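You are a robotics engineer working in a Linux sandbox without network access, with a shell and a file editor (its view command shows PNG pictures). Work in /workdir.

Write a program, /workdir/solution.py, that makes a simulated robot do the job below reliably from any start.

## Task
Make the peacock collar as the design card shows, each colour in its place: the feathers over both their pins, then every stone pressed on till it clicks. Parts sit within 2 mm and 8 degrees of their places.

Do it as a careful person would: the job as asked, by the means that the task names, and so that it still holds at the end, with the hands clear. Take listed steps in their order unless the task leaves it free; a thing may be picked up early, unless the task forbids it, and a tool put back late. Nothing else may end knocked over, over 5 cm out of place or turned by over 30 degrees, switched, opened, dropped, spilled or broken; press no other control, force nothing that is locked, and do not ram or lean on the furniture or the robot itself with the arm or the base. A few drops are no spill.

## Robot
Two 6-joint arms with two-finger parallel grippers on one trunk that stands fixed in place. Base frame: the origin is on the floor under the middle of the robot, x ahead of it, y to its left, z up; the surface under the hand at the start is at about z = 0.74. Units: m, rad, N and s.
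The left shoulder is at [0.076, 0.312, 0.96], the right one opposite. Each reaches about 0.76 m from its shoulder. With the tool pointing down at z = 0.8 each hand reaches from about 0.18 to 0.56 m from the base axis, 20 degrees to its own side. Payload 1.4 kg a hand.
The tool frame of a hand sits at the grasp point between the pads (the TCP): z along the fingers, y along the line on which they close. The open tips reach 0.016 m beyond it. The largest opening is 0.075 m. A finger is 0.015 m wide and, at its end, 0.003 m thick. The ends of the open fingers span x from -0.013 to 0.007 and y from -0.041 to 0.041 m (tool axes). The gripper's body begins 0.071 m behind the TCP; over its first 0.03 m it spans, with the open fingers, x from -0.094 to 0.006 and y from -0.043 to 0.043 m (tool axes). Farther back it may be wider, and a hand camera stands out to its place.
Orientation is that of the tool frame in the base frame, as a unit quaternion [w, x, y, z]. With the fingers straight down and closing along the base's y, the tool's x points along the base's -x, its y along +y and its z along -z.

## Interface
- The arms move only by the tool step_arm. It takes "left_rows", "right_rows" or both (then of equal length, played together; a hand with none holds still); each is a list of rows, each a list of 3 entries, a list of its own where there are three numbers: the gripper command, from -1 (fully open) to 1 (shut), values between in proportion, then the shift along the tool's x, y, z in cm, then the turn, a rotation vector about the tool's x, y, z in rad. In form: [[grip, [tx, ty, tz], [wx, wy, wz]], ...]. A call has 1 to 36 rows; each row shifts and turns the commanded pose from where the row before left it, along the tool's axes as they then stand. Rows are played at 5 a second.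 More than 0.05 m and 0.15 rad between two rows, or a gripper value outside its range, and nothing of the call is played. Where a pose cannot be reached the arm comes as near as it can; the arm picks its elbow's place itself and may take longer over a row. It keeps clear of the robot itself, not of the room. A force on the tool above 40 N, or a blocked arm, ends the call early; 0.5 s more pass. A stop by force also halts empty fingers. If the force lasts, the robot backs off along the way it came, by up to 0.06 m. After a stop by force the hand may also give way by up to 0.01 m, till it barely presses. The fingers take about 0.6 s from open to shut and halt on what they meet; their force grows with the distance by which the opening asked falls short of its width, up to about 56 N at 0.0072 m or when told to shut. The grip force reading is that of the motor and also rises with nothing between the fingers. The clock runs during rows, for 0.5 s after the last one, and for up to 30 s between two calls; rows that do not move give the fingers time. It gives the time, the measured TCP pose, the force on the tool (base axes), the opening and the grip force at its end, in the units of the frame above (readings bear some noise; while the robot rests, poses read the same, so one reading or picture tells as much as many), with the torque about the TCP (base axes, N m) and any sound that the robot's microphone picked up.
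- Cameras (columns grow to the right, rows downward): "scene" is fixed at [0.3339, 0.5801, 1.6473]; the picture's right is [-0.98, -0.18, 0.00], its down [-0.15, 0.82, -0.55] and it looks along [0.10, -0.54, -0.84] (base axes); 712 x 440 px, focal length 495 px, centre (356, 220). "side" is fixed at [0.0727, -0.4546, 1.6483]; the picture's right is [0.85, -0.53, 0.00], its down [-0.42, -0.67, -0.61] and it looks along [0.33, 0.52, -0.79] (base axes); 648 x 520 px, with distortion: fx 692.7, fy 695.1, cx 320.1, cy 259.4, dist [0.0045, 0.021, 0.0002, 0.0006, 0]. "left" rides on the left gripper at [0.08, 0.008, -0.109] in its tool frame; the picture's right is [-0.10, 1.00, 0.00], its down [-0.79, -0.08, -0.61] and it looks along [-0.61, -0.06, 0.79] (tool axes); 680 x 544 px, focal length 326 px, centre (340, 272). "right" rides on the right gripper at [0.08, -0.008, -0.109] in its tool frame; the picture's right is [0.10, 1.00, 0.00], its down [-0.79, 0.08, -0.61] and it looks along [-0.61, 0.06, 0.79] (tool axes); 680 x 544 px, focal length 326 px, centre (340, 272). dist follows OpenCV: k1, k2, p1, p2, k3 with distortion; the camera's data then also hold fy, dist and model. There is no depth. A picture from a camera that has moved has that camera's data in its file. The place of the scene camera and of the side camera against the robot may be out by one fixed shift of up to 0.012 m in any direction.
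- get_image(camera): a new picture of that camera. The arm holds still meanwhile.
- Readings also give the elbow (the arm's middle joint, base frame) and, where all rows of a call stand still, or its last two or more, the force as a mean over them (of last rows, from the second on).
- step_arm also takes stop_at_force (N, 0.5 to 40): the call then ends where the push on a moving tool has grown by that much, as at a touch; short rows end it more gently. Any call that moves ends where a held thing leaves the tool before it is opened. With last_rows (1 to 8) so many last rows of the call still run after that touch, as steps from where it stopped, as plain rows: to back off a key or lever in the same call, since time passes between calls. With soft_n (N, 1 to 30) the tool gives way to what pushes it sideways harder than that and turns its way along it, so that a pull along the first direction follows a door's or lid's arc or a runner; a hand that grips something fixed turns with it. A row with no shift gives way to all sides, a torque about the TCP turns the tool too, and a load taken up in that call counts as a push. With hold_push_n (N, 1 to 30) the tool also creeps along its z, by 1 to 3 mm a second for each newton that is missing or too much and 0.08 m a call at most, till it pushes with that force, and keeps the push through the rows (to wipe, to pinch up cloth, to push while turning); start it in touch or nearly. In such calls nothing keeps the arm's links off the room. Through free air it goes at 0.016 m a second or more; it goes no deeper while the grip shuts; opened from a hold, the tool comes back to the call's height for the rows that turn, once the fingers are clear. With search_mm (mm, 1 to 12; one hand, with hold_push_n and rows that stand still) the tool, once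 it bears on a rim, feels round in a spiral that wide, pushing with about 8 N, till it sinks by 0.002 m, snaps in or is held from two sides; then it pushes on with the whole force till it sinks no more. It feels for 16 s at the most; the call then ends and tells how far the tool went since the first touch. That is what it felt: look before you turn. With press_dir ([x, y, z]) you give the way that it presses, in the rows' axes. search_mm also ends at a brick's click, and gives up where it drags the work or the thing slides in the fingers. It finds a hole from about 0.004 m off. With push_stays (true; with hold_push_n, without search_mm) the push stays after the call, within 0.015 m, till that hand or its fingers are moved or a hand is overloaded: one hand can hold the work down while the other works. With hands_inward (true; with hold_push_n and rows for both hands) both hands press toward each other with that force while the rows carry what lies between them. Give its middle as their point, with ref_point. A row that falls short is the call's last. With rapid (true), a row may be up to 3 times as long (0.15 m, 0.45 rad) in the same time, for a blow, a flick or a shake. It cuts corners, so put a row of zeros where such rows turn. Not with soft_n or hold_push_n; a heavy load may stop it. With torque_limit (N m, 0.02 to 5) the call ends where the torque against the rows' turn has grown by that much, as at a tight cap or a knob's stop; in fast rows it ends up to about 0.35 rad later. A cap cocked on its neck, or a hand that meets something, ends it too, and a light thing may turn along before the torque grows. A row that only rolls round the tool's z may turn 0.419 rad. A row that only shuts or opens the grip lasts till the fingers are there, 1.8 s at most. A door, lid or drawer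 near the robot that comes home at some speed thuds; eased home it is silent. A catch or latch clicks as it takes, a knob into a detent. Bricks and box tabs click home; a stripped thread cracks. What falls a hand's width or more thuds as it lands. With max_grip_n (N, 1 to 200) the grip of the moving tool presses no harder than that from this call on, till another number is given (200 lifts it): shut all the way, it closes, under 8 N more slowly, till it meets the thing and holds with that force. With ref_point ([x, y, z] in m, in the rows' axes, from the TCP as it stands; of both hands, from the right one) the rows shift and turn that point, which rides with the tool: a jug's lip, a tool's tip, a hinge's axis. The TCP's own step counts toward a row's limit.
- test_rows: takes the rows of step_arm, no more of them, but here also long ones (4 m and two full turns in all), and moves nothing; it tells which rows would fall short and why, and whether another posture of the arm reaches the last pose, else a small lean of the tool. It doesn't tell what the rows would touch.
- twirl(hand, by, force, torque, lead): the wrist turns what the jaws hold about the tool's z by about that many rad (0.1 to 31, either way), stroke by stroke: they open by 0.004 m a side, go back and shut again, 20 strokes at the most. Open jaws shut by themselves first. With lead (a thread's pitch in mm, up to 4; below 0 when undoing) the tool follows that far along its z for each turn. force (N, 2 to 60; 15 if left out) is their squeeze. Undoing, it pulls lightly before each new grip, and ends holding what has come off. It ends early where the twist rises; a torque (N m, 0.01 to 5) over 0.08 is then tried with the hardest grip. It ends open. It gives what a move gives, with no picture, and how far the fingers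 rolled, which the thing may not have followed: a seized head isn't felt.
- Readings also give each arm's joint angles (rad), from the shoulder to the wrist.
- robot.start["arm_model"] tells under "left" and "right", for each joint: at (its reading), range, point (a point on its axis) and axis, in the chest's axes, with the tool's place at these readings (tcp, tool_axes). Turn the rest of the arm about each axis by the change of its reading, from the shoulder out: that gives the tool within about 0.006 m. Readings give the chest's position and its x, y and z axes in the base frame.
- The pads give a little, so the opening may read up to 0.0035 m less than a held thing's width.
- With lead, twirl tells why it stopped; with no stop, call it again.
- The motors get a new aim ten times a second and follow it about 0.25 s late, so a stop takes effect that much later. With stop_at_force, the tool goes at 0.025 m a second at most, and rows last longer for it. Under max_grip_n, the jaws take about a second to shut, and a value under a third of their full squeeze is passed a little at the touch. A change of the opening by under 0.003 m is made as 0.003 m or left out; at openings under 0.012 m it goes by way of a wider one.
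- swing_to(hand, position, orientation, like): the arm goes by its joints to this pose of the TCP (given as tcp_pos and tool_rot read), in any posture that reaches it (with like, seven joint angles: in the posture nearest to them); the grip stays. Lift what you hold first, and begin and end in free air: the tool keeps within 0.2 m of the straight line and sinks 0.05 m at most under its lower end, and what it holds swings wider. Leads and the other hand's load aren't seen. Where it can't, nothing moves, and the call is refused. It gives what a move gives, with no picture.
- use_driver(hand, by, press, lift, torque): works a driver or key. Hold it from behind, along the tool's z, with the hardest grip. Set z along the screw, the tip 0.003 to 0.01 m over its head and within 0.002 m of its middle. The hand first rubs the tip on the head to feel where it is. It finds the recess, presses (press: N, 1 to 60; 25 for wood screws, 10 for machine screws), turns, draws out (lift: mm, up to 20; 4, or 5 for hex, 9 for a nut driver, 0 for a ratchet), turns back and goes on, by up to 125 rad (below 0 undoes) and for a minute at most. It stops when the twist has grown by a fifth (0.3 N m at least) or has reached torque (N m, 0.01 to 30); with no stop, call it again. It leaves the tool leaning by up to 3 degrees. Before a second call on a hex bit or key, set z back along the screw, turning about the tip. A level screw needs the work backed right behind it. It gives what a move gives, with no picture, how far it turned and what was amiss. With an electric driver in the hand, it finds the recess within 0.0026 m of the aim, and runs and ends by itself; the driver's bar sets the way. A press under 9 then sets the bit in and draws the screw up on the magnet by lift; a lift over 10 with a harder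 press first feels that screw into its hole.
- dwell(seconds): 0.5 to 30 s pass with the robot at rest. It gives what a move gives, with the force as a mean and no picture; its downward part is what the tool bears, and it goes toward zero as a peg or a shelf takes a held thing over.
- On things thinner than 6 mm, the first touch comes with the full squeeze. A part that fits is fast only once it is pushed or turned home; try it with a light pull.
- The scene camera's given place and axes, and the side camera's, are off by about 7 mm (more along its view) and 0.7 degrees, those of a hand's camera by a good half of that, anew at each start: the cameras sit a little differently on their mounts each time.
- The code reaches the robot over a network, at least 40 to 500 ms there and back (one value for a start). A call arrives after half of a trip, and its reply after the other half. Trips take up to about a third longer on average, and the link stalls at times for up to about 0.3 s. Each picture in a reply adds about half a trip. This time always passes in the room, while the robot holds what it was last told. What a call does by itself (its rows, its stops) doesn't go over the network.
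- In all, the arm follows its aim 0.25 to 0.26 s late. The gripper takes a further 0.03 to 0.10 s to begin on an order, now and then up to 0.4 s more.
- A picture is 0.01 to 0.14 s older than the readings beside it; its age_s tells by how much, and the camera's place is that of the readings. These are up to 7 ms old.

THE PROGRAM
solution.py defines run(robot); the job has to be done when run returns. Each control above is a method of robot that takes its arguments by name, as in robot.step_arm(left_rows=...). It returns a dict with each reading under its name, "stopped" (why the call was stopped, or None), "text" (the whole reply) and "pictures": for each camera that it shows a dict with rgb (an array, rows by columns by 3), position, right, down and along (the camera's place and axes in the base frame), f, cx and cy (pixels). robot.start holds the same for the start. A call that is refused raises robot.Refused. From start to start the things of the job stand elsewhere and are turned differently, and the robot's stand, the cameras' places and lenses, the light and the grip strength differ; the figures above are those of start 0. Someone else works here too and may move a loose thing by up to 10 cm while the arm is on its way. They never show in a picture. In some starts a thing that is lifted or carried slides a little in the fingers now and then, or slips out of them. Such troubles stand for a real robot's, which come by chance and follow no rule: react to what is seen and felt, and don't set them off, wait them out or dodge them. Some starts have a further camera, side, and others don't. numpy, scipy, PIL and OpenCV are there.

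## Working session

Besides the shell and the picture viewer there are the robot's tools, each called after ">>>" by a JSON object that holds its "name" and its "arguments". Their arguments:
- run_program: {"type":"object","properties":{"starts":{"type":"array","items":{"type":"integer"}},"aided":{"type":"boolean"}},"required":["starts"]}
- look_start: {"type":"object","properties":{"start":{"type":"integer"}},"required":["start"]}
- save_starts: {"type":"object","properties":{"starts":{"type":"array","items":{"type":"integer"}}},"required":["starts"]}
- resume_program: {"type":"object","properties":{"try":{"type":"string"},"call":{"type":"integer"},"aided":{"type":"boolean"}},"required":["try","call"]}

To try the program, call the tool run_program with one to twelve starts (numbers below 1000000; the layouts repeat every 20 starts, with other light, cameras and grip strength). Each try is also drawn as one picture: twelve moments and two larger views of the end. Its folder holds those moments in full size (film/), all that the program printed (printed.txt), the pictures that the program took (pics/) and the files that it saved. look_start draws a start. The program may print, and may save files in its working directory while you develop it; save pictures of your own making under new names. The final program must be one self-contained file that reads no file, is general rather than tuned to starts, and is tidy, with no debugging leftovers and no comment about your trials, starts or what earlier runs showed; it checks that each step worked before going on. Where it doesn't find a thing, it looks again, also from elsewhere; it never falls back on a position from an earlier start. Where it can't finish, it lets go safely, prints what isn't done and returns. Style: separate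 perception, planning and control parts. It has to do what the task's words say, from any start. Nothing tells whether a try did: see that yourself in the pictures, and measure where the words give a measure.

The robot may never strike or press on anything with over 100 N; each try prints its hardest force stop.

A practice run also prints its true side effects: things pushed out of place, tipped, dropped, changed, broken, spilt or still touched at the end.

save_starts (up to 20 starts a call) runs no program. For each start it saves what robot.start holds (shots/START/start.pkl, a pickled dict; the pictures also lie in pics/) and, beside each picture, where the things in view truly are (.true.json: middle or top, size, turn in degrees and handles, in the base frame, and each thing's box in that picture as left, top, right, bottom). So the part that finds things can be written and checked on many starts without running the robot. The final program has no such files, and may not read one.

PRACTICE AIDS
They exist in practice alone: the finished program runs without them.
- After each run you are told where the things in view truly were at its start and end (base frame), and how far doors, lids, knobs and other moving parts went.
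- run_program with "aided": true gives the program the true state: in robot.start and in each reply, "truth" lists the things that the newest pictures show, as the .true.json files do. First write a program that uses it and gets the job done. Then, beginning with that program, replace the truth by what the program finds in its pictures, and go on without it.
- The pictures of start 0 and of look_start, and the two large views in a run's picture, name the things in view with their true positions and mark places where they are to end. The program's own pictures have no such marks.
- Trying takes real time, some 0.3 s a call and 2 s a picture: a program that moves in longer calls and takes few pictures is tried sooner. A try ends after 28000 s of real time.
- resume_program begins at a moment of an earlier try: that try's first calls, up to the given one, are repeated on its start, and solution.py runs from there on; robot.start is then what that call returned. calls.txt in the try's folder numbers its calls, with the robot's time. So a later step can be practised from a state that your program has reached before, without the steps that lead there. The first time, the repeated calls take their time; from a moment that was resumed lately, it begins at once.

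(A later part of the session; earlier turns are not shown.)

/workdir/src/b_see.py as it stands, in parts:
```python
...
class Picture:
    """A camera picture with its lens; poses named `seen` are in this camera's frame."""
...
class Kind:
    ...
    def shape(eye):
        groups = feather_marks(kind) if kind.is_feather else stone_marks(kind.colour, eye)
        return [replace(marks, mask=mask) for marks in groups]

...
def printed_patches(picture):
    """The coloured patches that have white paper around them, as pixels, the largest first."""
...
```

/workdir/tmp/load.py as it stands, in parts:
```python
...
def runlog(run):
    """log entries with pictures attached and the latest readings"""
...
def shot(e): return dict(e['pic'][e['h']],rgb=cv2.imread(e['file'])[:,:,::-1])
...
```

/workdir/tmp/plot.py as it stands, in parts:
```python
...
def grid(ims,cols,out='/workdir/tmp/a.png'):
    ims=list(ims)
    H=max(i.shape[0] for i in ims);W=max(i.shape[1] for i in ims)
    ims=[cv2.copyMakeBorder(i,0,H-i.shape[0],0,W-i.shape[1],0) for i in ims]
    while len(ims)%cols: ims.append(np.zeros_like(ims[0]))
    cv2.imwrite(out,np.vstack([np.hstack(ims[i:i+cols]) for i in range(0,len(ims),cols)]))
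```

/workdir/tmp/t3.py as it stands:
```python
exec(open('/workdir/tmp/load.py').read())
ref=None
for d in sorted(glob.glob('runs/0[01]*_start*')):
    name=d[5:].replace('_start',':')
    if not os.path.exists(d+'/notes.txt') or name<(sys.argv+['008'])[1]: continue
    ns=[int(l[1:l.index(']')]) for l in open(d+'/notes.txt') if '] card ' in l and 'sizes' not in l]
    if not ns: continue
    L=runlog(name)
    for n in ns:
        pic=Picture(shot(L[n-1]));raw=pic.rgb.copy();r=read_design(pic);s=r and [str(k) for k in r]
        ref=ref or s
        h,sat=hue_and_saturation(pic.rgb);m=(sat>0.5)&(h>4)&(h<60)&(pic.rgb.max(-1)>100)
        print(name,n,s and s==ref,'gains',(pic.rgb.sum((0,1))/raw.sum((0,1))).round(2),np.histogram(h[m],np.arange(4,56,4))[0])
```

```bash
cd /workdir; cat src/c_model.py src/d_plan.py src/e_control.py
```

```text
# ---- where the hand truly is -------------------------------------------------------------

SHOULDER, ELBOW = 1, 2  # their places among the six joints


class Chain:
    """An arm's six joints as the robot's own model gives them."""
    JOINTS = [0, 1, 3, 4, 5, 6]

    def __init__(self, start, hand):
        model = start["arm_model"][hand]
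        chest = pose(start["chest position"], nearest_rotation(np.transpose(start["chest axes"])))
        self.start, self.limits, points, axes = (
            np.array(model[key])[self.JOINTS] for key in ("at", "range", "point", "axis"))
        self.points, self.axes = apply(chest, points), unit(axes) @ chest[:3, :3].T
        self.tool = chest @ pose(model["tcp"], nearest_rotation(np.transpose(model["tool_axes"])))

    def forward(self, angles):
        """The tool's pose, and how it shifts and turns with each joint."""
        frame, axes, points = np.eye(4), [], []
        for point, axis, turn in zip(self.points, self.axes, angles - self.start):
            axes.append(frame[:3, :3] @ axis)
            points.append(apply(frame, point))
            turned = rotation(axis * turn)
            frame = frame @ pose(point - turned @ point, turned)
        frame = frame @ self.tool
        return frame, np.c_[np.cross(axes, frame[:3, 3] - np.array(points)), axes].T


class Calibration:
    """Learns from the hand camera how an arm differs from its readings: a Kalman filter over the
    joints' offsets and sag, the camera's mount, the collar's place, and the play that is new in
    each picture."""
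    OFFSET, SAG, MOUNT, COLLAR = slice(0, 6), slice(6, 12), slice(12, 18), slice(18, 22)
    PLAY, SHIFT = slice(22, 28), slice(28, 31)
    SPREAD = np.r_[[0.03] * 6, [0.05] * 6, [0.7 * MM] * 3, [0.3 * DEG] * 3, 0.1, 0.1, 2 * MM, 1,
                   [0.0015] * 6, [0.4 * MM] * 3]
    DRIFT = np.r_[[0.0002] * 6, [0] * 12, 0.3 * MM, 0.3 * MM, 0, 0.002, [0] * 9]
    HAND_MASS_AT = np.array([-0.044, 0, -0.12])

    def __init__(self, chain, mount):
        self.chain, self.mount = chain, mount
        self.state = np.zeros(len(self.SPREAD))
        self.state[self.COLLAR][2] = COLLAR_Z
        self.covariance = np.diag(self.SPREAD ** 2)

    @property
    def collar(self):
        return self._collar(self.state)

    @property
    def rest_height(self):
        return self.state[self.COLLAR][2] + REST_Z - COLLAR_Z

    def _collar(self, state):
        return level_pose(state[self.COLLAR][:3], state[self.COLLAR][3])

    def _tool(self, angles, state):
        frame, slopes = self.chain.forward(angles)
        load = slopes[2] + np.cross(slopes[3:].T, frame[:3, :3] @ self.HAND_MASS_AT)[:, 2]
        frame, slopes = self.chain.forward(
            angles + state[self.OFFSET] + state[self.PLAY] - state[self.SAG] * load)
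        mount = pose(state[self.MOUNT][:3], state[self.MOUNT][3:])
        return shifted(frame @ mount, state[self.SHIFT]), slopes

    def tool(self, angles):
        return self._tool(angles, self.state)[0]

    def solve(self, target, near, margin=0.04):
        """The readings at which the tool truly is at this pose; None if out of reach."""
        angles = np.array(near)
        low, high = self.chain.limits.T
        for _ in range(30):
            frame, slopes = self._tool(angles, self.state)
            step = np.linalg.solve(slopes, difference(target, frame))
            angles += step * min(1, 0.4 / max(abs(step).max(), 1e-9))
            angles[ELBOW] = max(angles[ELBOW], 0.42)  # keeps it bent the same way
            if abs(step).max() < 1e-4:
                return angles if np.all((angles > low + margin) & (angles < high - margin)) else None
        return None

    def _forget(self, indices, values):
        self.state[indices] = values
        self.covariance[indices] = self.covariance[:, indices] = 0
        self.covariance[indices, indices] = self.SPREAD[indices] ** 2

    def restart_collar(self, collar):
        """Takes the collar to be somewhere near this pose, whatever was known before."""
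        self._forget(self.COLLAR.start + np.array([0, 1, 3]), (*collar[:2, 3], yaw_of(collar)))

    def learn(self, angles, collar, resting):
        """Takes in one picture: the collar's fit, and (kind, fit) of parts that lie on rests."""
        def doubt(fit, shift, turn):
            return (4 * np.linalg.inv(fit.information + 1e-3 * np.eye(6))
                    + np.diag([shift ** 2] * 3 + [turn ** 2] * 3))

        def misses(state):
            camera = self._tool(angles, state)[0] @ self.mount
            rows = [difference(inverse(self._collar(state)) @ camera @ collar.seen,
                               np.eye(4))] if collar else []
            for _, fit in resting:
                part = camera @ fit.seen
                rows.append([part[2, 3] - state[self.COLLAR][2] - REST_Z + COLLAR_Z, *part[2, 1::-1]])
            return np.concatenate(rows)

        doubts = [doubt(collar, 0.1 * MM, 0.05 * DEG)] if collar else []
        for kind, fit in resting:
            least = (0.4 * MM, 0.2 * DEG) if kind.is_feather else (1.2 * MM, 1)
            doubts.append(np.diag(np.diag(doubt(fit, *least))[2:5]))
        if not doubts:
            return
        self._forget(np.arange(self.PLAY.start, self.SHIFT.stop), 0)
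        prior, covariance = self.state, self.covariance + np.diag(self.DRIFT ** 2)
        for _ in range(4):
            here = misses(self.state)
            slopes = np.transpose([(misses(self.state + step) - here) / 1e-6
                                   for step in 1e-6 * np.eye(len(prior))])
            gain = covariance @ slopes.T @ np.linalg.inv(
                slopes @ covariance @ slopes.T + block_diag(*doubts))
            before, self.state = self.state, prior - gain @ (here + slopes @ (prior - self.state))
            if abs(self.state - before).max() < 0.005:
                break
        covariance = covariance - gain @ slopes @ covariance
        self.covariance = (covariance + covariance.T) / 2


# ======================================================================================
# Planning
# ======================================================================================

CARRY_Z = 0.787     # a carried part's underside, clear of the studs and of stones on them
CLEAR_Z = 0.812     # the empty hand's tool point
SLOT_TRIES = 8


class Unreachable(Exception):
    pass


@dataclass(eq=False)
class Slot:
    """A place on the collar and what the card shows there."""
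    name: str
    kind: Kind
    place: np.ndarray       # in the collar's frame
    stud: float             # how far its stud stands up
    filled: bool = False
    tries: int = 0

    def __str__(self):
        return f"{self.kind} on {self.name}"


@dataclass(eq=False)
class Part:
    """A loose part, as last seen."""
    kind: Kind
    pose: np.ndarray


@dataclass
class Bench:
    """What is known of the work: the collar's slots and the loose parts."""
    slots: list
    stock: list

    def seated(self):
        return [(slot.kind, slot.place) for slot in self.slots if slot.filled]

    def waiting(self, name):
        return [slot for slot in self.slots
                if slot.kind.name == name and not slot.filled and slot.tries < SLOT_TRIES]

    def forget(self, position):
        """Strikes from the stock what lay at this place."""
        self.stock = [part for part in self.stock
                      if np.linalg.norm(part.pose[:2, 3] - position[:2]) > 20 * MM]

    def update(self, parts):
        for part in parts:
            self.forget(part.pose[:3, 3])
        self.stock += parts


def slots_of(design):
    rays = [(f"ray {k + 1}", level_pose(STUD_RADIUS * spokes(angle), angle + np.pi))
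            for k, angle in enumerate(RAY_ANGLES)]
    places = [(name, place, STUD_HEIGHT) for name, place in rays]
    places += [(name, shifted(place, FEATHER_HEIGHT * UP), STUD_HEIGHT - FEATHER_HEIGHT)
               for name, place in rays]
    places += [(f"the band's {side} stud", pose(BAND_STUD_RADIUS * spokes(angle)), BAND_STUD_HEIGHT)
               for side, angle in zip(HANDS, BAND_STUD_ANGLES)]
    return [Slot(name, kind, place, stud) for kind, (name, place, stud) in zip(design, places)]


def match(slots, parts, collar):
    """Pairs of a slot and a part of its kind, with the shortest ways in all."""
    ways = np.array([[np.linalg.norm((collar @ slot.place - part.pose)[:3, 3]) ** 2
                      + 100 * (part.kind != slot.kind) for part in parts] for slot in slots])
    pairs = zip(*linear_sum_assignment(ways.reshape(len(slots), len(parts))))
    return [(slots[i], parts[j]) for i, j in pairs if slots[i].kind == parts[j].kind]


def tool_axes(yaw, pitch):
    """Fingers down and leaning forward by `pitch`, with the camera looking along `yaw`."""
    return rotation((0, 0, yaw)) @ rotation((0, -pitch, 0)) @ np.diag([-1.0, 1, -1])


def grasp_pose(kind, pitch):
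    """The tool in the part's frame. A feather is taken where it is widest; a stone so high on
    its rim that the fingers stay off the feather below it."""
    behind = (5 - 4 * pitch) * MM
    corner = (FEATHER_WAIST - behind, 0, 0) if kind.is_feather else (-behind, 0, 2.4 * MM)
    axes = tool_axes(0, pitch)
    return pose(corner - axes @ (FINGER_FRONT, 0, FINGER_END), axes)


def facing(calibration, kind, frame):
    """A part's frame to work in: a round stone's is turned away from the arm's shoulder."""
    if kind.is_feather:
        return frame
    x, y, _ = frame[:3, :3].T @ (frame[:3, 3] - calibration.chain.points[0])
    return frame @ pose(turn=(0, 0, np.arctan2(y, x)))


def elbow_bend(calibration, target):
    """How far the elbow is still bent at this pose and above it; 0 if out of reach."""
    bends = []
    for height in (0, 0.045):
        angles = calibration.solve(shifted(target, height * UP), calibration.chain.start, 0.08)
        bends.append(0 if angles is None else angles[ELBOW])
    return min(bends)


def plan_grasp(calibration, kind, frames):
    """The most upright grasp with which the arm reaches a part in all these frames, or None."""
    for bend, most in ((0.95, 0.55), (0.75, 0.65), (0.6, 0.7)):
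        for pitch in np.arange(0.1, most + 0.01, 0.05):
            grasp = grasp_pose(kind, pitch)
            if all(elbow_bend(calibration, facing(calibration, kind, frame) @ grasp) > bend
                   for frame in frames):
                return grasp
    return None


def viewpoint(calibration, aim, distance, yaw=0.0, pitch=0.1):
    """A pose in reach from which the camera has `aim` clear of the fingers."""
    spot = calibration.mount[:3, 3] + distance * np.array([-np.sin(0.26), 0, np.cos(0.26)])
    for lean in np.arange(pitch, 1.0, 0.1):
        axes = tool_axes(yaw, lean)
        target = pose(aim - axes @ spot, axes)
        if target[2, 3] > CLEAR_Z and elbow_bend(calibration, target) > 0.8:
            return target
    raise Unreachable(f"no view of {np.round(aim, 2)}")


# ======================================================================================
# Control
# ======================================================================================

PRESS_FORCE = 36    # N, the hardest push on a stone


class GiveUp(Exception):
    """The job cannot go on."""


class Interrupted(Exception):
    """A move ended early: the hand met something or lost what it held."""


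class Arm:
    """One arm with its gripper and camera.

    The joints trail their commands by their friction. So each joint is commanded ahead by its
    lag, and each move ends with a run-up that has all joints going a known way."""
    LAG = np.array([3.5, 16, 7.5, 13, 7, 6]) * 1e-3
    RUN_UP = np.array([12, 8, 8, 12, 18, 18]) * 1e-3
    STIFFNESS = np.array([80, 80, 80, 10, 10, 10])  # N m / rad
    UPRIGHT_JOINTS = [0, 4, 5]                       # those that a descent hardly turns

    def __init__(self, robot, hand):
        self.robot, self.hand, self.reply = robot, hand, robot.start
        self.side = 1 if hand == "left" else -1
        self.chain = Chain(robot.start, hand)
        self.command, self.opening = self.chain.start.copy(), FULL_OPENING
        self.aim = self.chain.tool      # the pose that the rows played so far add up to
        self.heading = np.ones(6)
        self.lags = {1: self.LAG.copy(), -1: self.LAG.copy()}
        self.landings = {1: np.zeros(6), -1: np.zeros(6)}  # how often each lag was measured
        self.clicked = False
        self.calibration = None
        self.gains = np.ones(3)         # the camera's white balance

    # ---- readings ----

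    @property
    def angles(self):
        return np.array(self.reply[f"{self.hand}_joint angles"])[Chain.JOINTS]

    @property
    def width(self):
        return self.reply[f"{self.hand}_gripper_width"]

    @property
    def push(self):
        return np.linalg.norm(self.reply[f"{self.hand}_ft_force"])

    @property
    def tool(self):
        return self.calibration.tool(self.angles)

    @property
    def camera(self):
        return self.tool @ self.calibration.mount

    @property
    def is_empty(self):
        return self.width < 5 * MM

    def snapshot(self):
        return Picture(self.robot.get_image(camera=self.hand)["pictures"][self.hand], self.gains)

    def look(self):
        picture = self.snapshot()
        picture.camera = self.camera
        picture.hidden = picture.covered(
            gripper_outlines(picture, self.calibration.mount, self.width))
        return picture

    def measure_camera(self):
        """Finds how the hand camera is mounted, from the fingers in its picture."""
        picture = Picture(self.robot.start["pictures"][self.hand])
        for _ in range(4):
            mount = measure_mount(picture, self.chain.forward(self.angles)[0], self.width)
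            if mount is not None:
                self.calibration = Calibration(self.chain, mount)
                return
            self.play([self.command - (0.15, 0, 0, 0, 0, 0)] * 3)  # outward, for another background
            picture = self.snapshot()
        raise GiveUp(f"the {self.hand} camera does not show its fingers clearly")

    # ---- paths ----

    def solve(self, target, near):
        angles = self.calibration.solve(target, near)
        if angles is None:
            raise Unreachable(f"the {self.hand} hand does not reach {target[:3, 3].round(3)}")
        return angles

    def line(self, begin, target, step=0.03):
        """A joint path that takes the tool straight from the readings `begin` to a pose."""
        frame, path = self.calibration.tool(begin), [begin]
        change = difference(target, frame)
        count = 1 + int(max(np.linalg.norm(change[:3]) / step, np.linalg.norm(change[3:]) / 0.12))
        for part in np.linspace(0, 1, count + 1)[1:]:
            path.append(self.solve(pose(frame[:3, 3] + part * change[:3],
                                        rotation(part * change[3:]) @ frame[:3, :3]), path[-1]))
        return path[1:]

    def rise(self, height, step):
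        """A joint path straight up; at the edge of its reach the arm turns at the shoulder."""
        try:
            return self.line(self.angles, shifted(self.tool, height * UP), step)
        except Unreachable:
            lever = self.chain.forward(self.angles)[1][2, SHOULDER]
            return [self.angles + np.eye(6)[SHOULDER] * height / lever]

    def crossing(self, begin, target):
        """Like a line; where that would leave the arm's reach, the joints go evenly instead."""
        try:
            return self.line(begin, target)
        except Unreachable:
            end = self.solve(target, begin)
            path = np.linspace(begin, end, 2 + int(abs(end - begin).max() / 0.08))[1:]
            lowest = min(self.calibration.tool(begin)[2, 3], target[2, 3], CLEAR_Z)
            if min(self.calibration.tool(angles)[2, 3] for angles in path) < lowest - 4 * MM:
                raise
            return list(path)

    def landing(self, target, height):
        """A joint path with a run-up, then straight down onto a pose from this far above it."""
        above = self.solve(shifted(target, height * UP), self.angles)
        path = np.array([above] + self.line(above, target, step=0.008))
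        path[:, self.UPRIGHT_JOINTS] = path[-1, self.UPRIGHT_JOINTS]
        heading = np.where(path[-1] < path[0], -1, 1)
        return [path[0] - heading * (self.RUN_UP + 2e-3), path[0] - heading * self.RUN_UP, *path]

    # ---- moves ----

    def play(self, commands):
        """Plays joint commands as rows of the tool."""
        grip = float(np.clip(1 - 2 * self.opening / FULL_OPENING, -1, 1))
        rows = []
        for command in commands:
            change = difference(self.chain.forward(command)[0], self.aim)
            count = 1 + int(max(np.linalg.norm(change[:3]) / 0.044, np.linalg.norm(change[3:]) / 0.135))
            for angles in np.linspace(self.command, command, count + 1)[1:]:
                step = difference(inverse(self.aim) @ self.chain.forward(angles)[0], np.eye(4))
                shift, turn = (100 * step[:3]).round(2), step[3:].round(3)  # as fine as rows go
                rows.append([grip, shift.tolist(), turn.tolist()])
                self.aim = self.aim @ pose(shift / 100, turn)
            self.command = command
        for first in range(0, len(rows), 36):
            self.reply = self.robot.step_arm(**{f"{self.hand}_rows": rows[first:first + 36]})
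            for sound in re.findall("snap|click|pop", str(self.reply.get("heard"))):
                self.clicked = sound != "pop"
            if self.reply.get("heard"): note("  HEARD", self.reply["heard"])  # dev
            if self.reply["stopped"] or "out of reach" in self.reply["text"]:
                reason = self.reply["stopped"] or "out of reach"
                note("STOP", self.reply["stopped"], self.reply["text"][:60], self.reply["text"][-300:])  # dev
                self.synchronise()
                raise Interrupted(reason)

    def synchronise(self):
        """After a call that was cut short: commands the arm to where it is."""
        self.command = self.angles
        self.aim = self.chain.forward(self.command)[0]
        x, y, z, w = Rotation.from_matrix(self.aim[:3, :3]).as_quat().tolist()
        with contextlib.suppress(self.robot.Refused):  # then the stop itself has done so
            self.reply = self.robot.swing_to(
                hand=self.hand, position=self.aim[:3, 3].tolist(), orientation=[w, x, y, z],
                like=np.insert(self.command, 2, 0).tolist())

    def lag(self):
        return np.where(self.heading > 0, self.lags[1], -self.lags[-1])

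    def follow(self, path):
        """Takes the joints' readings along this path."""
        commands, before = [], self.angles
        for angles in path:
            self.heading = np.where(abs(angles - before) > 1e-3, np.sign(angles - before), self.heading)
            commands.append(angles + self.lag())
            before = angles
        self.play(commands + commands[-1:])

    def move(self, target, clearance=0.0, height=0.012, touching=False):
        """Goes to a pose from above; on the way there the tool stays over `clearance`."""
        landing = self.landing(target, height)
        path, here, there = [self.angles], self.tool, self.calibration.tool(landing[0])
        level = max(there[2, 3], clearance)
        rise = min(level, CLEAR_Z + 0.02) - here[2, 3]
        if rise > 3 * MM:
            path += self.rise(rise, step=0.015)
        path += self.crossing(path[-1], shifted(there, (level - there[2, 3]) * UP))
        if level > there[2, 3] + 3 * MM:
            path += self.line(path[-1], there, step=0.02)
        self.follow(path[1:-1] + landing)
        note("  move", self.hand, "dq", (self.angles - landing[-1]) * 1e3, "dx", difference(self.tool, target)[:3] * 1e3, "lag", self.lag() * 1e3, "F", round(self.push, 1))  # dev
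        keep(dq=self.angles - landing[-1], q=landing[-1], lag=self.lag(), touching=touching, hand=self.hand, travel=landing[-1] - landing[2])  # dev
        if not touching:
            self.learn_lags()

    def learn_lags(self):
        trailing = self.heading * (self.command - self.angles)
        for sign, lags in self.lags.items():
            self.landings[sign] += self.heading == sign
            gain = (self.heading == sign) / np.minimum(2 + self.landings[sign], 8)
            lags += gain * np.clip(trailing - lags, -0.008, 0.008)

    def lift(self, height):
        self.follow(self.rise(height, step=0.01))

    def set_fingers(self, opening):
        self.opening = opening
        self.play([self.command])

    def relax(self):
        """Stops pushing, without moving away."""
        self.play([self.angles])

    def press(self):
        """Pushes straight down, harder step by step, till something clicks; gives whether so."""
        angles, resting = self.angles, self.command
        lever = -self.chain.forward(angles)[1][2]
        for force in np.arange(12, PRESS_FORCE + 1, 6):
            if self.clicked or self.push > PRESS_FORCE - 2:
                break
            command = angles + force * lever / self.STIFFNESS
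            self.play([(self.command + command) / 2, command, command])
            note("  press", force, self.reply[f"{self.hand}_ft_force"], (self.angles - angles) * 1e3, difference(self.tool, self.calibration.tool(angles))[:3] * 1e3)  # dev
        self.play(np.linspace(self.command, resting, 6)[1:])  # gently, lest the hand spring up
        return self.clicked

    def park(self):
        self.opening = FULL_OPENING
        self.move(pose((0.22, 0.47 * self.side, 0.95), tool_axes(0.6 * self.side, 0.1)), CLEAR_Z)
```

```bash
cd /workdir; cat src/f_job.py; cat tmp/dev.py; cat tmp/load.py; cat tmp/ed.py
```

```text
# ======================================================================================
# The job
# ======================================================================================

LANDINGS = 14       # how often a part is brought down on its stud before it is gripped anew


class Scout:
    """Looks around with one arm's camera, and keeps what is known up to date."""

    def __init__(self, arm, bench):
        self.arm, self.bench = arm, bench
        self.calibration = arm.calibration

    def view(self, aim, distance, yaw=0.0, pitch=0.1):
        self.arm.move(viewpoint(self.calibration, np.asarray(aim), distance, yaw, pitch), CLEAR_Z)
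        return self.arm.look()

    def seat(self, slot):
        """The slot's pose, as this arm knows it."""
        return facing(self.calibration, slot.kind, self.calibration.collar @ slot.place)

    def learn(self, picture, collar=None, parts=()):
        """Corrects the arm's calibration, and with it the picture's pose."""
        camera = self.calibration.collar @ inverse(collar.seen) if collar else picture.camera
        resting = [(kind, fit) for kind, fit in parts
                   if abs((camera @ fit.seen)[2, 3] - self.calibration.rest_height) < 4 * MM
                   and tilt_of(camera @ fit.seen) < 2 * DEG and fit.seen[2, 3] < 0.4]
        self.calibration.learn(self.arm.angles, collar, resting)
        picture.camera = self.arm.camera

    # ---- the collar and the card ----

    def see_collar(self, picture, rough=False):
        """The collar's fit, if it is about where it was."""
        collar = self.calibration.collar
        fit = fit_collar(picture, inverse(picture.camera) @ collar, self.bench.seated(), rough)
        if fit is None:
            note("  no collar")  # dev
            return None
        change = difference(picture.camera @ fit.seen, collar)
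        note("  collar", round(fit.share, 2), fit.count, rel(collar, picture.camera @ fit.seen))  # dev
        shift, turn = (24 * MM, 6 * DEG) if rough else (8 * MM, 2 * DEG)
        near = np.linalg.norm(change[:3]) < shift and np.linalg.norm(change[3:]) < turn
        return fit if near else None

    def track_collar(self, picture):
        """Learns from the collar in this picture, which may have moved; gives its fit or None."""
        fit = self.see_collar(picture) or self.see_collar(picture, rough=True)
        if fit:
            change = difference(picture.camera @ fit.seen, self.calibration.collar)
            if np.linalg.norm(change[:2]) > 5 * MM or abs(change[5]) > 1.5 * DEG:
                self.calibration.restart_collar(picture.camera @ fit.seen)
            self.learn(picture, fit)
        return fit

    def find_collar(self):
        side = self.arm.side
        for x, y in ((0.43, 0), (0.36, 0.06 * side), (0.5, 0), (0.43, -0.08 * side)):
            picture = self.view((x, y, COLLAR_Z), 0.33, -0.2 * side)
            fit = search_collar(picture, (0.45, 0), (0.2, 0.22), self.bench.seated())
            if fit:
                self.calibration.restart_collar(picture.camera @ fit.seen)
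                self.learn(picture, fit)
                felt = picture.board_colour(fit.seen)
                if felt is not None:
                    self.arm.gains = self.arm.gains * balance(felt, FELT_GREY)
                note("found collar", self.arm.hand, fit.share, fit.count, rel(np.eye(4), self.calibration.collar), self.arm.gains * 100)  # dev
                return
        raise GiveUp("the collar is not to be found")

    def calibrate(self):
        """Looks at the collar from several sides."""
        self.find_collar()
        side = self.arm.side
        for aim, distance, yaw, pitch in (((-0.03, 0, 0), 0.25, 0, 0.45),
                                          ((-0.02, 0.04 * side, 0), 0.21, -1.1 * side, 0.1),
                                          ((-0.05, 0, 0), 0.2, 0.1 * side, 0.1)):
            with contextlib.suppress(Unreachable):
                picture = self.view(apply(self.calibration.collar, aim), distance, yaw, pitch)
                if fit := self.see_collar(picture, rough=True):
                    self.learn(picture, fit)
                else:
                    self.find_collar()

    def read_card(self):
        x, y = self.calibration.collar[:2, 3]
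        side = self.arm.side
        for ahead, aside, height, pitch in ((-0.05, 0.05, 1.03, 0.9), (-0.09, 0, 1.03, 0.95),
                                            (-0.05, 0.1, 1.07, 0.8), (-0.12, -0.03, 1.0, 1.05)):
            with contextlib.suppress(Unreachable):
                self.arm.move(pose((x + ahead, y + aside * side, height),
                                   tool_axes(-2.5 * aside * side, pitch)), CLEAR_Z)
                design = read_design(self.arm.look())
                note("card", design and [str(k) for k in design])  # dev
                if design:
                    return design
        raise GiveUp("the design card cannot be read")

    # ---- loose parts ----

    def is_seated(self, picture, kind, where):
        """Whether this is one of the parts that are already on the collar."""
        seats = [self.seat(slot)[:3, 3] for slot in self.bench.slots
                 if slot.filled and (slot.kind.name, slot.kind.colour) == (kind.name, kind.colour)]
        return any(np.linalg.norm(at_height(picture.camera, where, seat[2])[:3, 3] - seat) < 10 * MM
                   for seat in seats)

    def note_parts(self, picture, middle, half_size, collar=None):
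        """Brings the stock up to date with what lies in this part of the table."""
        camera = self.calibration.collar @ inverse(collar.seen) if collar else picture.camera
        picture.camera = camera
        found = [(kind, fit) for kind, fit in find_parts(picture, middle[:2], half_size)
                 if not self.is_seated(picture, kind, camera @ fit.seen)]
        self.learn(picture, collar, found)
        parts = [Part(kind, picture.camera @ fit.seen) for kind, fit in found]
        for part, (_, fit) in zip(parts, found): note("   ", part.kind, round(fit.share, 2), fit.count, rel(np.eye(4), part.pose))  # dev
        for part in parts:  # a stone's size tells its distance poorly; most lie on their rests
            rest = self.calibration.rest_height
            if not part.kind.is_feather and abs(part.pose[2, 3] - rest) < 3 * MM:
                part.pose = at_height(picture.camera, part.pose, rest)
        self.bench.update(parts)
        return parts

    def survey(self, aim, distance=0.3):
        with contextlib.suppress(Unreachable):
            picture = self.view((*aim[:2], REST_Z), distance, pitch=0.15)
            self.note_parts(picture, aim, (0.2, 0.2), self.see_collar(picture, rough=True))

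    def survey_side(self):
        for ahead in (0, -0.09):
            self.survey(apply(self.calibration.collar, (ahead, 0.26 * self.arm.side, 0)))

    def search(self, slots):
        """Looks over this arm's half of the table till a part for one of these slots shows."""
        for y, x in itertools.product((0.04, 0.2, 0.36, 0.5), (0.32, 0.48)):
            self.survey((x, y * self.arm.side), 0.26)
            if match(slots, self.bench.stock, self.calibration.collar):
                return True
        return False

    # ---- parts on the collar ----

    def sits(self, picture, collar, slot):
        """Whether the picture, with this fit of the collar, shows the slot's part in its place."""
        seat = collar.seen @ slot.place
        if slot.kind.is_feather:
            stones = [outline(picture, kind, collar.seen @ place)
                      for kind, place in self.bench.seated() if not kind.is_feather]
            fit = fit_part(picture, slot.kind, seat, lying_spread(3 * MM, 5 * DEG),
                           NARROW_REACHES, picture.covered(stones))
        else:
            fit = fit_part(picture, slot.kind, seat, lying_spread(2 * MM), NARROW_REACHES)
        note("  sits?", slot, fit and (round(fit.share, 2), fit.count, rel(seat, fit.seen)))  # dev
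        if fit is None:
            return False
        off = inverse(seat) @ fit.seen
        if not slot.kind.is_feather:
            return np.linalg.norm(at_height(inverse(seat), off, 0)[:3, 3]) < 2 * MM
        holes = np.array([(0, 0, 0), (HOLE_SPACING, 0, 0)])
        return np.all(abs(apply(off, holes) - holes) < (2 * MM, 2 * MM, 3 * MM))

    def missing(self, slots):
        """Those of these slots whose parts are not seen in place, from several sides."""
        self.arm.opening = FULL_OPENING
        for turn, distance in ((0, 0.24), (-0.5, 0.2), (0.4, 0.2), (0, 0.18)):
            if not slots:
                break
            aim = np.mean([self.seat(slot)[:3, 3] for slot in slots], 0)
            with contextlib.suppress(Unreachable):
                picture = self.view(aim, distance, turn * self.arm.side)
                if collar := self.track_collar(picture):
                    slots = [slot for slot in slots if not self.sits(picture, collar, slot)]
                else:
                    self.find_collar()
        return slots


class Setter:
    """Takes parts with one arm and sets them on the collar."""

    def __init__(self, scout):
        self.scout, self.arm, self.bench = scout, scout.arm, scout.bench
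        self.calibration = scout.calibration
        self.held = None        # the part in the hand, with the pose that it was taken from
        self.gripped = self.in_hand = None  # its pose in the tool frame, at first and now

    def grasp_for(self, part, slot):
        return plan_grasp(self.calibration, part.kind,
                          (part.pose, self.calibration.collar @ slot.place))

    # ---- taking a part ----

    def approach(self, part, slot):
        """Brings the open hand over the part; gives it as seen from there, or None."""
        for _ in range(4):
            grasp = self.grasp_for(part, slot)
            if grasp is None:
                return None
            position = part.pose[:3, 3]
            frame = facing(self.calibration, part.kind, part.pose)
            self.arm.move(shifted(frame @ grasp, 0.03 * UP), CLEAR_Z)
            self.bench.forget(position)
            alike = [other for other in self.scout.note_parts(self.arm.look(), position, (0.12, 0.12))
                     if other.kind == part.kind]
            if not alike:
                return None
            part = min(alike, key=lambda other: np.linalg.norm(other.pose[:3, 3] - position))
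            if np.linalg.norm(part.pose[:3, 3] - position) < 12 * MM:
                return part
        return None

    def straddle(self, part, grasp):
        """Brings the fingers down on both sides of the part; gives whether they are there."""
        arm, kind = self.arm, part.kind
        part.pose = facing(self.calibration, kind, part.pose)
        tolerance = np.array((3.5, 4, 1.3) if kind.is_feather else (2, 3, 1.0)) * MM
        for attempt in range(5):
            arm.move(part.pose @ grasp, height=0.018, touching=attempt > 0)
            picture = arm.look()
            fit = fit_lying(picture, kind, part.pose, 0.7 * MM)
            if fit is None:
                note("  part gone")  # dev
                return False
            seen = picture.camera @ fit.seen
            miss = (inverse(seen) @ arm.tool - grasp)[:3, 3]
            note("  before grip", round(fit.share, 2), fit.count, miss * 1e3, rel(part.pose, seen))  # dev
            part.pose = seen
            if np.all(abs(miss) < tolerance * (1 + 0.25 * attempt)):
                return True
        return False

    def pick(self, part, slot):
        """Takes the part; gives whether that worked."""
        arm, kind = self.arm, part.kind
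        arm.opening = kind.width + 18 * MM
        part = self.approach(part, slot)
        if part is None:
            return False
        grasp = self.grasp_for(part, slot)
        if grasp is None or not self.straddle(part, grasp):
            arm.lift(0.03)
            return False
        self.bench.forget(part.pose[:3, 3])
        self.held = part
        self.in_hand = pose((inverse(arm.tool) @ part.pose)[:3, 3] * (1, 0, 1), grasp[:3, :3].T)
        self.gripped = self.in_hand
        arm.set_fingers(0)
        note("  width", arm.width, arm.reply[f"{arm.hand}_gripper_force"], rel(inverse(grasp), self.in_hand), "pitch", round(tilt_of(grasp @ np.diag([1, -1, -1, 1])), 2), "elbow", arm.angles[ELBOW])  # dev
        if abs(arm.width + MM - kind.width) > 4 * MM:
            self.let_go()
            return False
        arm.lift(0.028)
        return True

    def let_go(self):
        self.arm.relax()
        self.arm.set_fingers(self.held.kind.width + 8 * MM)
        self.held = None
        self.arm.lift(0.028)

    def carry(self, frame, **landing):
        """Brings the held part to this pose, over all that is in the way."""
        target = frame @ inverse(self.in_hand)
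        self.arm.move(target, CARRY_Z + target[2, 3] - frame[2, 3], **landing)

    def put_back(self):
        """Lays the held part down where it was taken from."""
        if not self.arm.is_empty:
            self.bench.update([self.held])
            with contextlib.suppress(Interrupted):
                self.carry(shifted(self.held.pose, -MM * UP), touching=True)
        self.let_go()

    # ---- putting it on ----

    def look_past(self):
        """Measures the held part anew, as it may have slid; gives the picture with it masked."""
        if self.arm.is_empty:
            raise Interrupted("the hand is empty")
        picture, kind, mount = self.arm.look(), self.held.kind, self.calibration.mount
        guess = self.in_hand if kind.is_feather else self.gripped
        if fit := fit_held(picture, kind, inverse(mount) @ guess):
            self.in_hand = mount @ fit.seen
        picture.hidden = picture.covered([outline(picture, kind, inverse(mount) @ self.in_hand)], 3)
        return picture

    def hover(self, slot):
        """Brings the held part over its stud and measures both there."""
        for _ in range(3):
            self.carry(shifted(self.scout.seat(slot), (slot.stud + 7 * MM) * UP))
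            if self.scout.track_collar(self.look_past()):
                return
            self.scout.find_collar()
        raise GiveUp("the collar is not clear to see")

    def land(self, slot, lead):
        """Lowers the held part onto its seat, aiming off by `lead`. Gives how it then lies
        against the seat; None if the collar is not seen."""
        seat = self.scout.seat(slot)
        self.arm.clicked = False
        self.arm.move(seat @ pose((*lead, -1.5 * MM)) @ inverse(self.in_hand),
                      height=slot.stud + 8 * MM, touching=True)
        fit = self.scout.see_collar(self.look_past())
        if fit is None:
            return None
        tool = self.calibration.collar @ inverse(self.calibration.mount @ fit.seen)
        return inverse(seat) @ tool @ self.in_hand

    def place(self, slot):
        """Puts the held part over its stud, and presses a stone on; gives whether that worked.
        The joints stick and slip, so a part that misses is just lifted and lowered again."""
        self.hover(slot)
        lead, misses, presses = np.zeros(2), 0, 0
        for _ in range(LANDINGS):
            off = self.land(slot, lead)
            if off is None:
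                self.arm.lift(0.02)
                self.hover(slot)
                lead, misses = np.zeros(2), 0
                continue
            note("  PART-SLOT", rel(np.eye(4), off), "lead", lead * 1e3)  # dev
            keep(off=off, kind=str(slot.kind), slot=slot.name)  # dev
            ends = apply(off, [(0, 0, 0), (HOLE_SPACING * slot.kind.is_feather, 0, 0)])
            if ends[:, 2].max() > 3.2 * MM or np.linalg.norm(ends[0, :2]) > 3 * MM:
                misses += 1
                lead -= off[:2, 3] / min(misses + 1, 5)
            elif slot.kind.is_feather or self.arm.press():
                self.let_go()
                return slot.kind.is_feather or self.arm.clicked or self.press_from_above(slot)
            elif (presses := presses + 1) > 1:
                self.let_go()
                return self.press_from_above(slot)
        self.put_back()
        return False

    def press_from_above(self, slot):
        """Presses a stone that sits on its stud with the shut fingers' ends."""
        arm = self.arm
        for _ in range(3):
            if self.scout.missing([slot]):
                return False
            seat = self.scout.seat(slot)
            axes = (seat @ plan_grasp(self.calibration, slot.kind, [seat]))[:3, :3]
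            ends = apply(seat, (0, 0, STONE_HEIGHT - MM)) - axes @ (2.5 * MM, 0, FINGER_END)
            arm.opening, arm.clicked = 0, False
            arm.move(pose(ends, axes), CLEAR_Z, touching=True)
            arm.press()
            arm.lift(0.028)
            if arm.clicked:
                return True
        return False

    def transfer(self, part, slot):
        """One try at filling a slot with this part."""
        slot.tries += 1
        note("==", self.arm.hand, slot, "try", slot.tries, "from", part.pose[:3, 3] * 1e3)  # dev
        try:
            slot.filled = self.pick(part, slot) and self.place(slot)
        except (Interrupted, Unreachable) as trouble:
            note("INTERRUPTED", trouble)  # dev
            self.arm.look()  # dev
            spot = self.arm.tool[:3, 3]
            if self.held:
                self.put_back()
            self.scout.survey(spot, 0.22)
        note("   ->", slot.filled)  # dev


class Job:
    """The order of the work. One arm works at a time; the other one is parked."""

    def __init__(self, robot):
        self.robot, self.bench = robot, Bench([], [])
        self.setters, self.setter = [], None

    def use(self, setter):
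        if self.setter not in (None, setter):
            self.setter.arm.park()
        self.setter = setter
        return setter.scout

    def prepare(self):
        for hand in HANDS:
            arm = Arm(self.robot, hand)
            arm.measure_camera()
            self.setters.append(Setter(Scout(arm, self.bench)))
        self.setter = self.setters[0]
        for setter in self.setters[::-1]:
            scout = self.use(setter)
            scout.calibrate()
            self.bench.slots = self.bench.slots or slots_of(scout.read_card())
            scout.survey_side()

    def next_move(self, slots):
        """The setter, part and slot to go on with: an arm clears its own side first."""
        collar = self.setter.calibration.collar
        moves = [(setter, part, slot) for slot, part in match(slots, self.bench.stock, collar)
                 for setter in self.setters]
        moves.sort(key=lambda move: ((move[1].pose[1, 3] - collar[1, 3]) * move[0].arm.side < 0,
                                     move[0] is not self.setter))
        return next((move for move in moves if move[0].grasp_for(*move[1:]) is not None), None)

    def fill(self, name):
        while slots := self.bench.waiting(name):
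            move = self.next_move(slots)
            for setter in sorted(self.setters, key=lambda setter: setter is not self.setter):
                if move is None and self.use(setter).search(slots):
                    move = self.next_move(slots)
            if move is None:
                raise GiveUp(f"no {slots[0].kind} is to be found within reach")
            self.use(move[0])
            self.setter.transfer(*move[1:])

    def assemble(self):
        self.prepare()
        for name in ("feather", "stone"):
            while self.bench.waiting(name):
                self.fill(name)
                note("== inspect")  # dev
                for slot in self.setter.scout.missing([s for s in self.bench.slots if s.filled]):
                    slot.filled = False
            if not all(slot.filled for slot in self.bench.slots if slot.kind.name == name):
                raise GiveUp(f"a {name} does not go on")

    def finish(self):
        """Lets go, clears the hands and tells what is left undone."""
        if self.setter:
            with contextlib.suppress(Unreachable, Interrupted, self.robot.Refused):
                if self.setter.held:
                    self.setter.put_back()
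            with contextlib.suppress(Unreachable, Interrupted, self.robot.Refused):
                self.setter.arm.park()
        undone = [str(slot) for slot in self.bench.slots if not slot.filled]
        if undone or not self.bench.slots:
            print("Not done:", ", ".join(undone) or "the whole collar")
        else:
            print("The collar is finished.")


def run(robot):
    job = Job(robot)
    try:
        job.assemble()
    except (GiveUp, Unreachable, Interrupted, robot.Refused) as trouble:
        print(f"Stopped: {trouble}.")
    job.finish()


# ---- dev ----
import pickle as _pickle, time as _time, traceback as _tb
np.set_printoptions(suppress=True, linewidth=200, precision=1)
_LOG = []
_F = None
def note(*a):
    global _F
    if _F is None: _F = open('notes.txt', 'w')
    print('[%d]' % len(_LOG), *a, file=_F, flush=True)
def keep(**k): _LOG[-1].setdefault('keep', {}).update(k)
class _Proxy:
    def __init__(s, r): s._r = r; s.start = r.start; s.Refused = r.Refused
    def __getattr__(s, n):
        f = getattr(s._r, n)
        def call(**k):
            r = f(**k); _LOG.append(dict(name=n, args=k, r={a: b for a, b in r.items() if a != 'pictures'}))
            if r.get('pictures'): _LOG[-1]['pic'] = {c: {a: b for a, b in p.items() if a != 'rgb'} for c, p in r['pictures'].items()}
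            return r
        return call
_run = run
def run(robot):
    _pickle.dump(robot.start, open('start.pkl', 'wb'))
    try: _run(_Proxy(robot))
    except Exception: note(_tb.format_exc()); print(_tb.format_exc()[-600:])
    finally: _pickle.dump(_LOG, open('log.pkl', 'wb'))
def rel(a, b):
    d = difference(inverse(a) @ b, np.eye(4)); return np.r_[d[:3] / MM, d[3:] / DEG]
import sys,glob,pickle,os;sys.path.insert(0,'/workdir/tmp')
for _f in sorted(glob.glob('/workdir/src/[a-e]_*.py')): exec(compile(open(_f).read(),_f,'exec'))
from plot import panel,grid
np.set_printoptions(suppress=True,linewidth=200,precision=2)
def crop(pic,c,H,S,pts=(),W=None):
    W=W or H;u=np.round(c).astype(int)
    im=cv2.getRectSubPix(np.clip(pic.rgb[:,:,::-1],0,255).astype(np.uint8),(2*W+1,2*H+1),(float(u[0]),float(u[1])))
    im=cv2.resize(im,None,fx=S,fy=S,interpolation=cv2.INTER_CUBIC if S>1 else cv2.INTER_AREA)
    for P,col in pts:
        for p in P: cv2.circle(im,tuple(int(v) for v in np.clip(((p-u+[W,H]+.5)*S-.5).round(),-999,9999)),1,col,-1)
    return im
import json
def note(*a): pass
def runlog(run):
    """log entries with pictures attached and the latest readings"""
    d=glob.glob(f'/workdir/runs/{run}_*' if ':' not in run else '/workdir/runs/'+run.replace(':','_start'))[0];L=pickle.load(open(d+'/log.pkl','rb'))
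    fs=sorted([f for f in glob.glob(d+'/pics/*.png') if not os.path.basename(f).startswith('000_')],key=lambda f:int(os.path.basename(f).split('_')[0]));k=0;last=None
    for i,e in enumerate(L):
        e['n']=i+1
        if e['name']=='get_image':
            e['h']=e['args']['camera'];e['file']=fs[k] if k<len(fs) else None;k+=1;e['last']=last
        elif 'left_tcp_pos' in e['r']: last=e['r']
    return L
def shot(e): return dict(e['pic'][e['h']],rgb=cv2.imread(e['file'])[:,:,::-1])
def rel(a,b):
    d=difference(inverse(a)@b,np.eye(4));return np.r_[d[:3]/MM,d[3:]/DEG]
def database(*names):
    for name in names:
        L=runlog(name)
        for d in pickle.load(open(f'/workdir/tmp/db/{name}.pkl','rb')):
            d['run']=name;d['e']=L[d['n']-1];d['id']=f"{name}/{d['n']}";yield d
def picture_of(d):
    p=Picture(shot(d['e']));p.camera=d['camera'];p.hidden=p.covered(gripper_outlines(p,d['mount'],d['width']));return p
ALL='011:3 012:0 012:1 012:2 012:4 012:5 016:21'.split()
def label(im,t): cv2.putText(im,t,(3,14),0,0.45,(0,255,255),1);return im
def bright(im): return (255*(im/255.)**0.6).astype(np.uint8)
_G={}
def gains_of(run,hand):
    if (run,hand) not in _G:
        s=[]
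        for d in database(run):
            c=[c for c in d['collars'] if c['seen'] is not None]
            if d['hand']==hand and c and len(s)<3:
                p=Picture(shot(d['e']));s.append(p.board_colour(c[0]['seen']))
        s=np.sum(s,0);g=np.array([1.07,1,0.95])/s;_G[run,hand]=g/g.mean()
    return _G[run,hand]
def picture_of(d):
    p=Picture(shot(d['e']),d['gains'] if 'gains' in d else gains_of(d['run'],d['hand']));p.camera=d['camera'];p.hidden=p.covered(gripper_outlines(p,d['mount'],d['width']));return p
def sub(f,a,b):
    f='/workdir/src/'+[x for x in __import__('os').listdir('/workdir/src') if x.startswith(f)][0]
    s=open(f).read(); assert s.count(a)==1,(f,s.count(a),a); open(f,'w').write(s.replace(a,b))
```

```bash
cd /workdir; python3 tmp/t3.py; grep -n -A28 "def printed_patches\|def read_design" tmp/src_v1/b_see.py | head -80
```

```text
011:3 11 None gains [0.99 0.98 1.03] [    0     0     1     1     0  5693 48367  3899    28  1283   228     4]
012:0 11 None gains [1.   0.99 1.01] [    0     0     0     0     0  2203 39954 12610     3  1584     9     7]
012:1 11 True gains [0.95 0.99 1.05] [    0     0     0     0     4  2335 44663 10171     4  1718     2     7]
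012:12 11 True gains [0.9  1.01 1.09] [    0     0     0     0     0  4066 35734 13799   159  1901    13     3]
012:12 13 True gains [0.91 1.01 1.08] [    0     0     0     0     0  5563 38881 12828   142  1625     4     8]
012:12 15 None gains [0.9  1.01 1.09] [    0     0     0     0     0  3855 35789 15145   136  1667    17     6]
012:12 17 True gains [0.91 1.01 1.09] [    0     0     0     0     0  6419 34078 10155   100  1420     5     6]
012:2 11 None gains [0.95 0.99 1.06] [    0     0     0     0     0  4269 34366  8076    25  1957    11     9]
012:4 11 None gains [0.92 0.99 1.09] [    0     0     0     0    10  3248 38614 12638    56  1634    23    11]
012:5 11 True gains [0.94 1.   1.06] [    0     0     0     0    12  5500 31152  5308    99  1941     4     1]
013:5 10 True gains [0.99 0.98 1.02] [    0     0     0     0   383 35233 17513    66    63  2028    16     2]
014:2 11 None gains [0.9 1.  1.1] [    0     0     0     0     2  3528 37916  9694   151  1983    12     3]
014:5 11 None gains [0.96 1.   1.04] [    0     1     0     1     2  8319 38919  3390    65  2020    34     1]
016:20 11 None gains [0.94 1.01 1.06] [    0     0     0     0     0  1336 43518 11643     1  1540    43    14]
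016:20 13 None gains [0.94 1.01 1.06] [    0     0     0     0     0  1010 42908 16141     7  1386    47    19]
016:20 15 None gains [0.94 1.01 1.06] [    0     0     0     0     0   773 42088 14843     2  1254    36    17]
016:20 17 None gains [0.94 1.01 1.06] [    0     0     0     0     0  1998 40316 11601    25  1264    49    16]
016:21 11 True gains [0.91 0.99 1.1 ] [    0     0     0     0     1  1385 40848 12844   120  1789     8     3]
454:def read_design(picture):
455-    """The kinds that the card shows on the rays (feathers, then stones) and on the band, each in
456-    the order of the collar's angles; None if the drawing is not clear in this picture."""
457-    brightness = picture.rgb.min(-1)
458-    paper = (brightness > 0.7 * np.percentile(brightness, 97)) & (picture.hidden == 0)
459-    card = filled(cv2.morphologyEx(np.uint8(paper), cv2.MORPH_CLOSE, np.ones((9, 9), np.uint8)))[0]
460-    cv2.fillConvexPoly(card, cv2.convexHull(cv2.findNonZero(card)), 1)
461-    inked = np.any(list(colour_masks(picture.rgb).values()), 0) & (card > 0)
462-    inked &= cv2.erode(picture.hidden, None) == 0
463-    patches = filled(cv2.morphologyEx(np.uint8(inked), cv2.MORPH_CLOSE, np.ones((3, 3), np.uint8)))
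464-    patches = [np.argwhere(patch)[:, ::-1] for patch in patches]
465-    if len(patches) < 11 or not all(picture.shows(patch, border=2).all() for patch in patches):
466-        return None
467-    middles = np.array([patch.mean(0) for patch in patches])
468-    turn = np.arctan2(*(middles - middles.mean(0))[:, ::-1].T)
469-    opening = np.arctan2(*(middles[9:].mean(0) - middles.mean(0))[::-1])
470-    order = np.argsort((opening - turn) % (2 * np.pi))
471-    band = spokes(BAND_STUD_ANGLES) * BAND_STUD_RADIUS
472-    layout = np.r_[band[:1], spokes(RAY_ANGLES) * (STUD_RADIUS - 5 * MM), band[1:]]
473-    to_picture, _ = cv2.findHomography(layout[:, :2].copy(), middles[order])
474-
475-    def pixels(points):
476-        return cv2.perspectiveTransform(points[None, :, :2].copy(), to_picture)[0]
477-
478-    if to_picture is None or np.linalg.norm(pixels(layout) - middles[order], axis=1).max() > 8:
479-        return None
480-    spot = spokes(np.arange(8) * np.pi / 4) * 2.5 * MM
481-    sizes = [len(patches[k]) / cv2.contourArea(np.float32(pixels(spot + middle)))
482-             for k, middle in zip(order[1:-1], layout[1:-1])]
```

```bash
cd /workdir; cat > tmp/t30.py <<'E'
exec(open('/workdir/tmp/load.py').read())
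ims=[]
for name,n in (('011:3',11),('012:0',11),('012:2',11),('016:20',11)):
    L=runlog(name);pic=Picture(shot(L[n-1]));ps=printed_patches(pic)
    print(name,[len(p) for p in ps])
    im=np.clip(pic.rgb[:,:,::-1],0,255).astype(np.uint8).copy()
    for k,p in enumerate(ps):
        m=np.zeros(im.shape[:2],np.uint8);m[p[:,1],p[:,0]]=1
        cv2.drawContours(im,cv2.findContours(m,0,1)[0],-1,(0,0,255) if k<11 else (255,0,0),1)
    ims.append(im)
cv2.imwrite('tmp/a.png',grid(ims,2))
E
python3 tmp/t30.py
```

```text
011:3 [1560, 1119, 1107, 1023, 926, 888, 795, 680, 580, 234, 115, 93]
012:0 [1572, 1083, 1044, 949, 909, 825, 794, 689, 595, 419, 119, 95, 79]
012:2 [1921, 1337, 1295, 1187, 1122, 1018, 945, 815, 752, 693, 657, 132, 102]
016:20 [1500, 1025, 980, 906, 888, 785, 647, 516, 459, 337, 290, 152, 87, 71]Traceback (most recent call last):
  File "/workdir/tmp/t30.py", line 11, in <module>
    cv2.imwrite('tmp/a.png',grid(ims,2))
    ~~~~~~~~~~~^^^^^^^^^^^^^^^^^^^^^^^^^
cv2.error: OpenCV(4.12.0) /io/opencv/modules/imgcodecs/src/loadsave.cpp:1146: error: (-215:Assertion failed) !_img.empty() in function 'imwrite'
```

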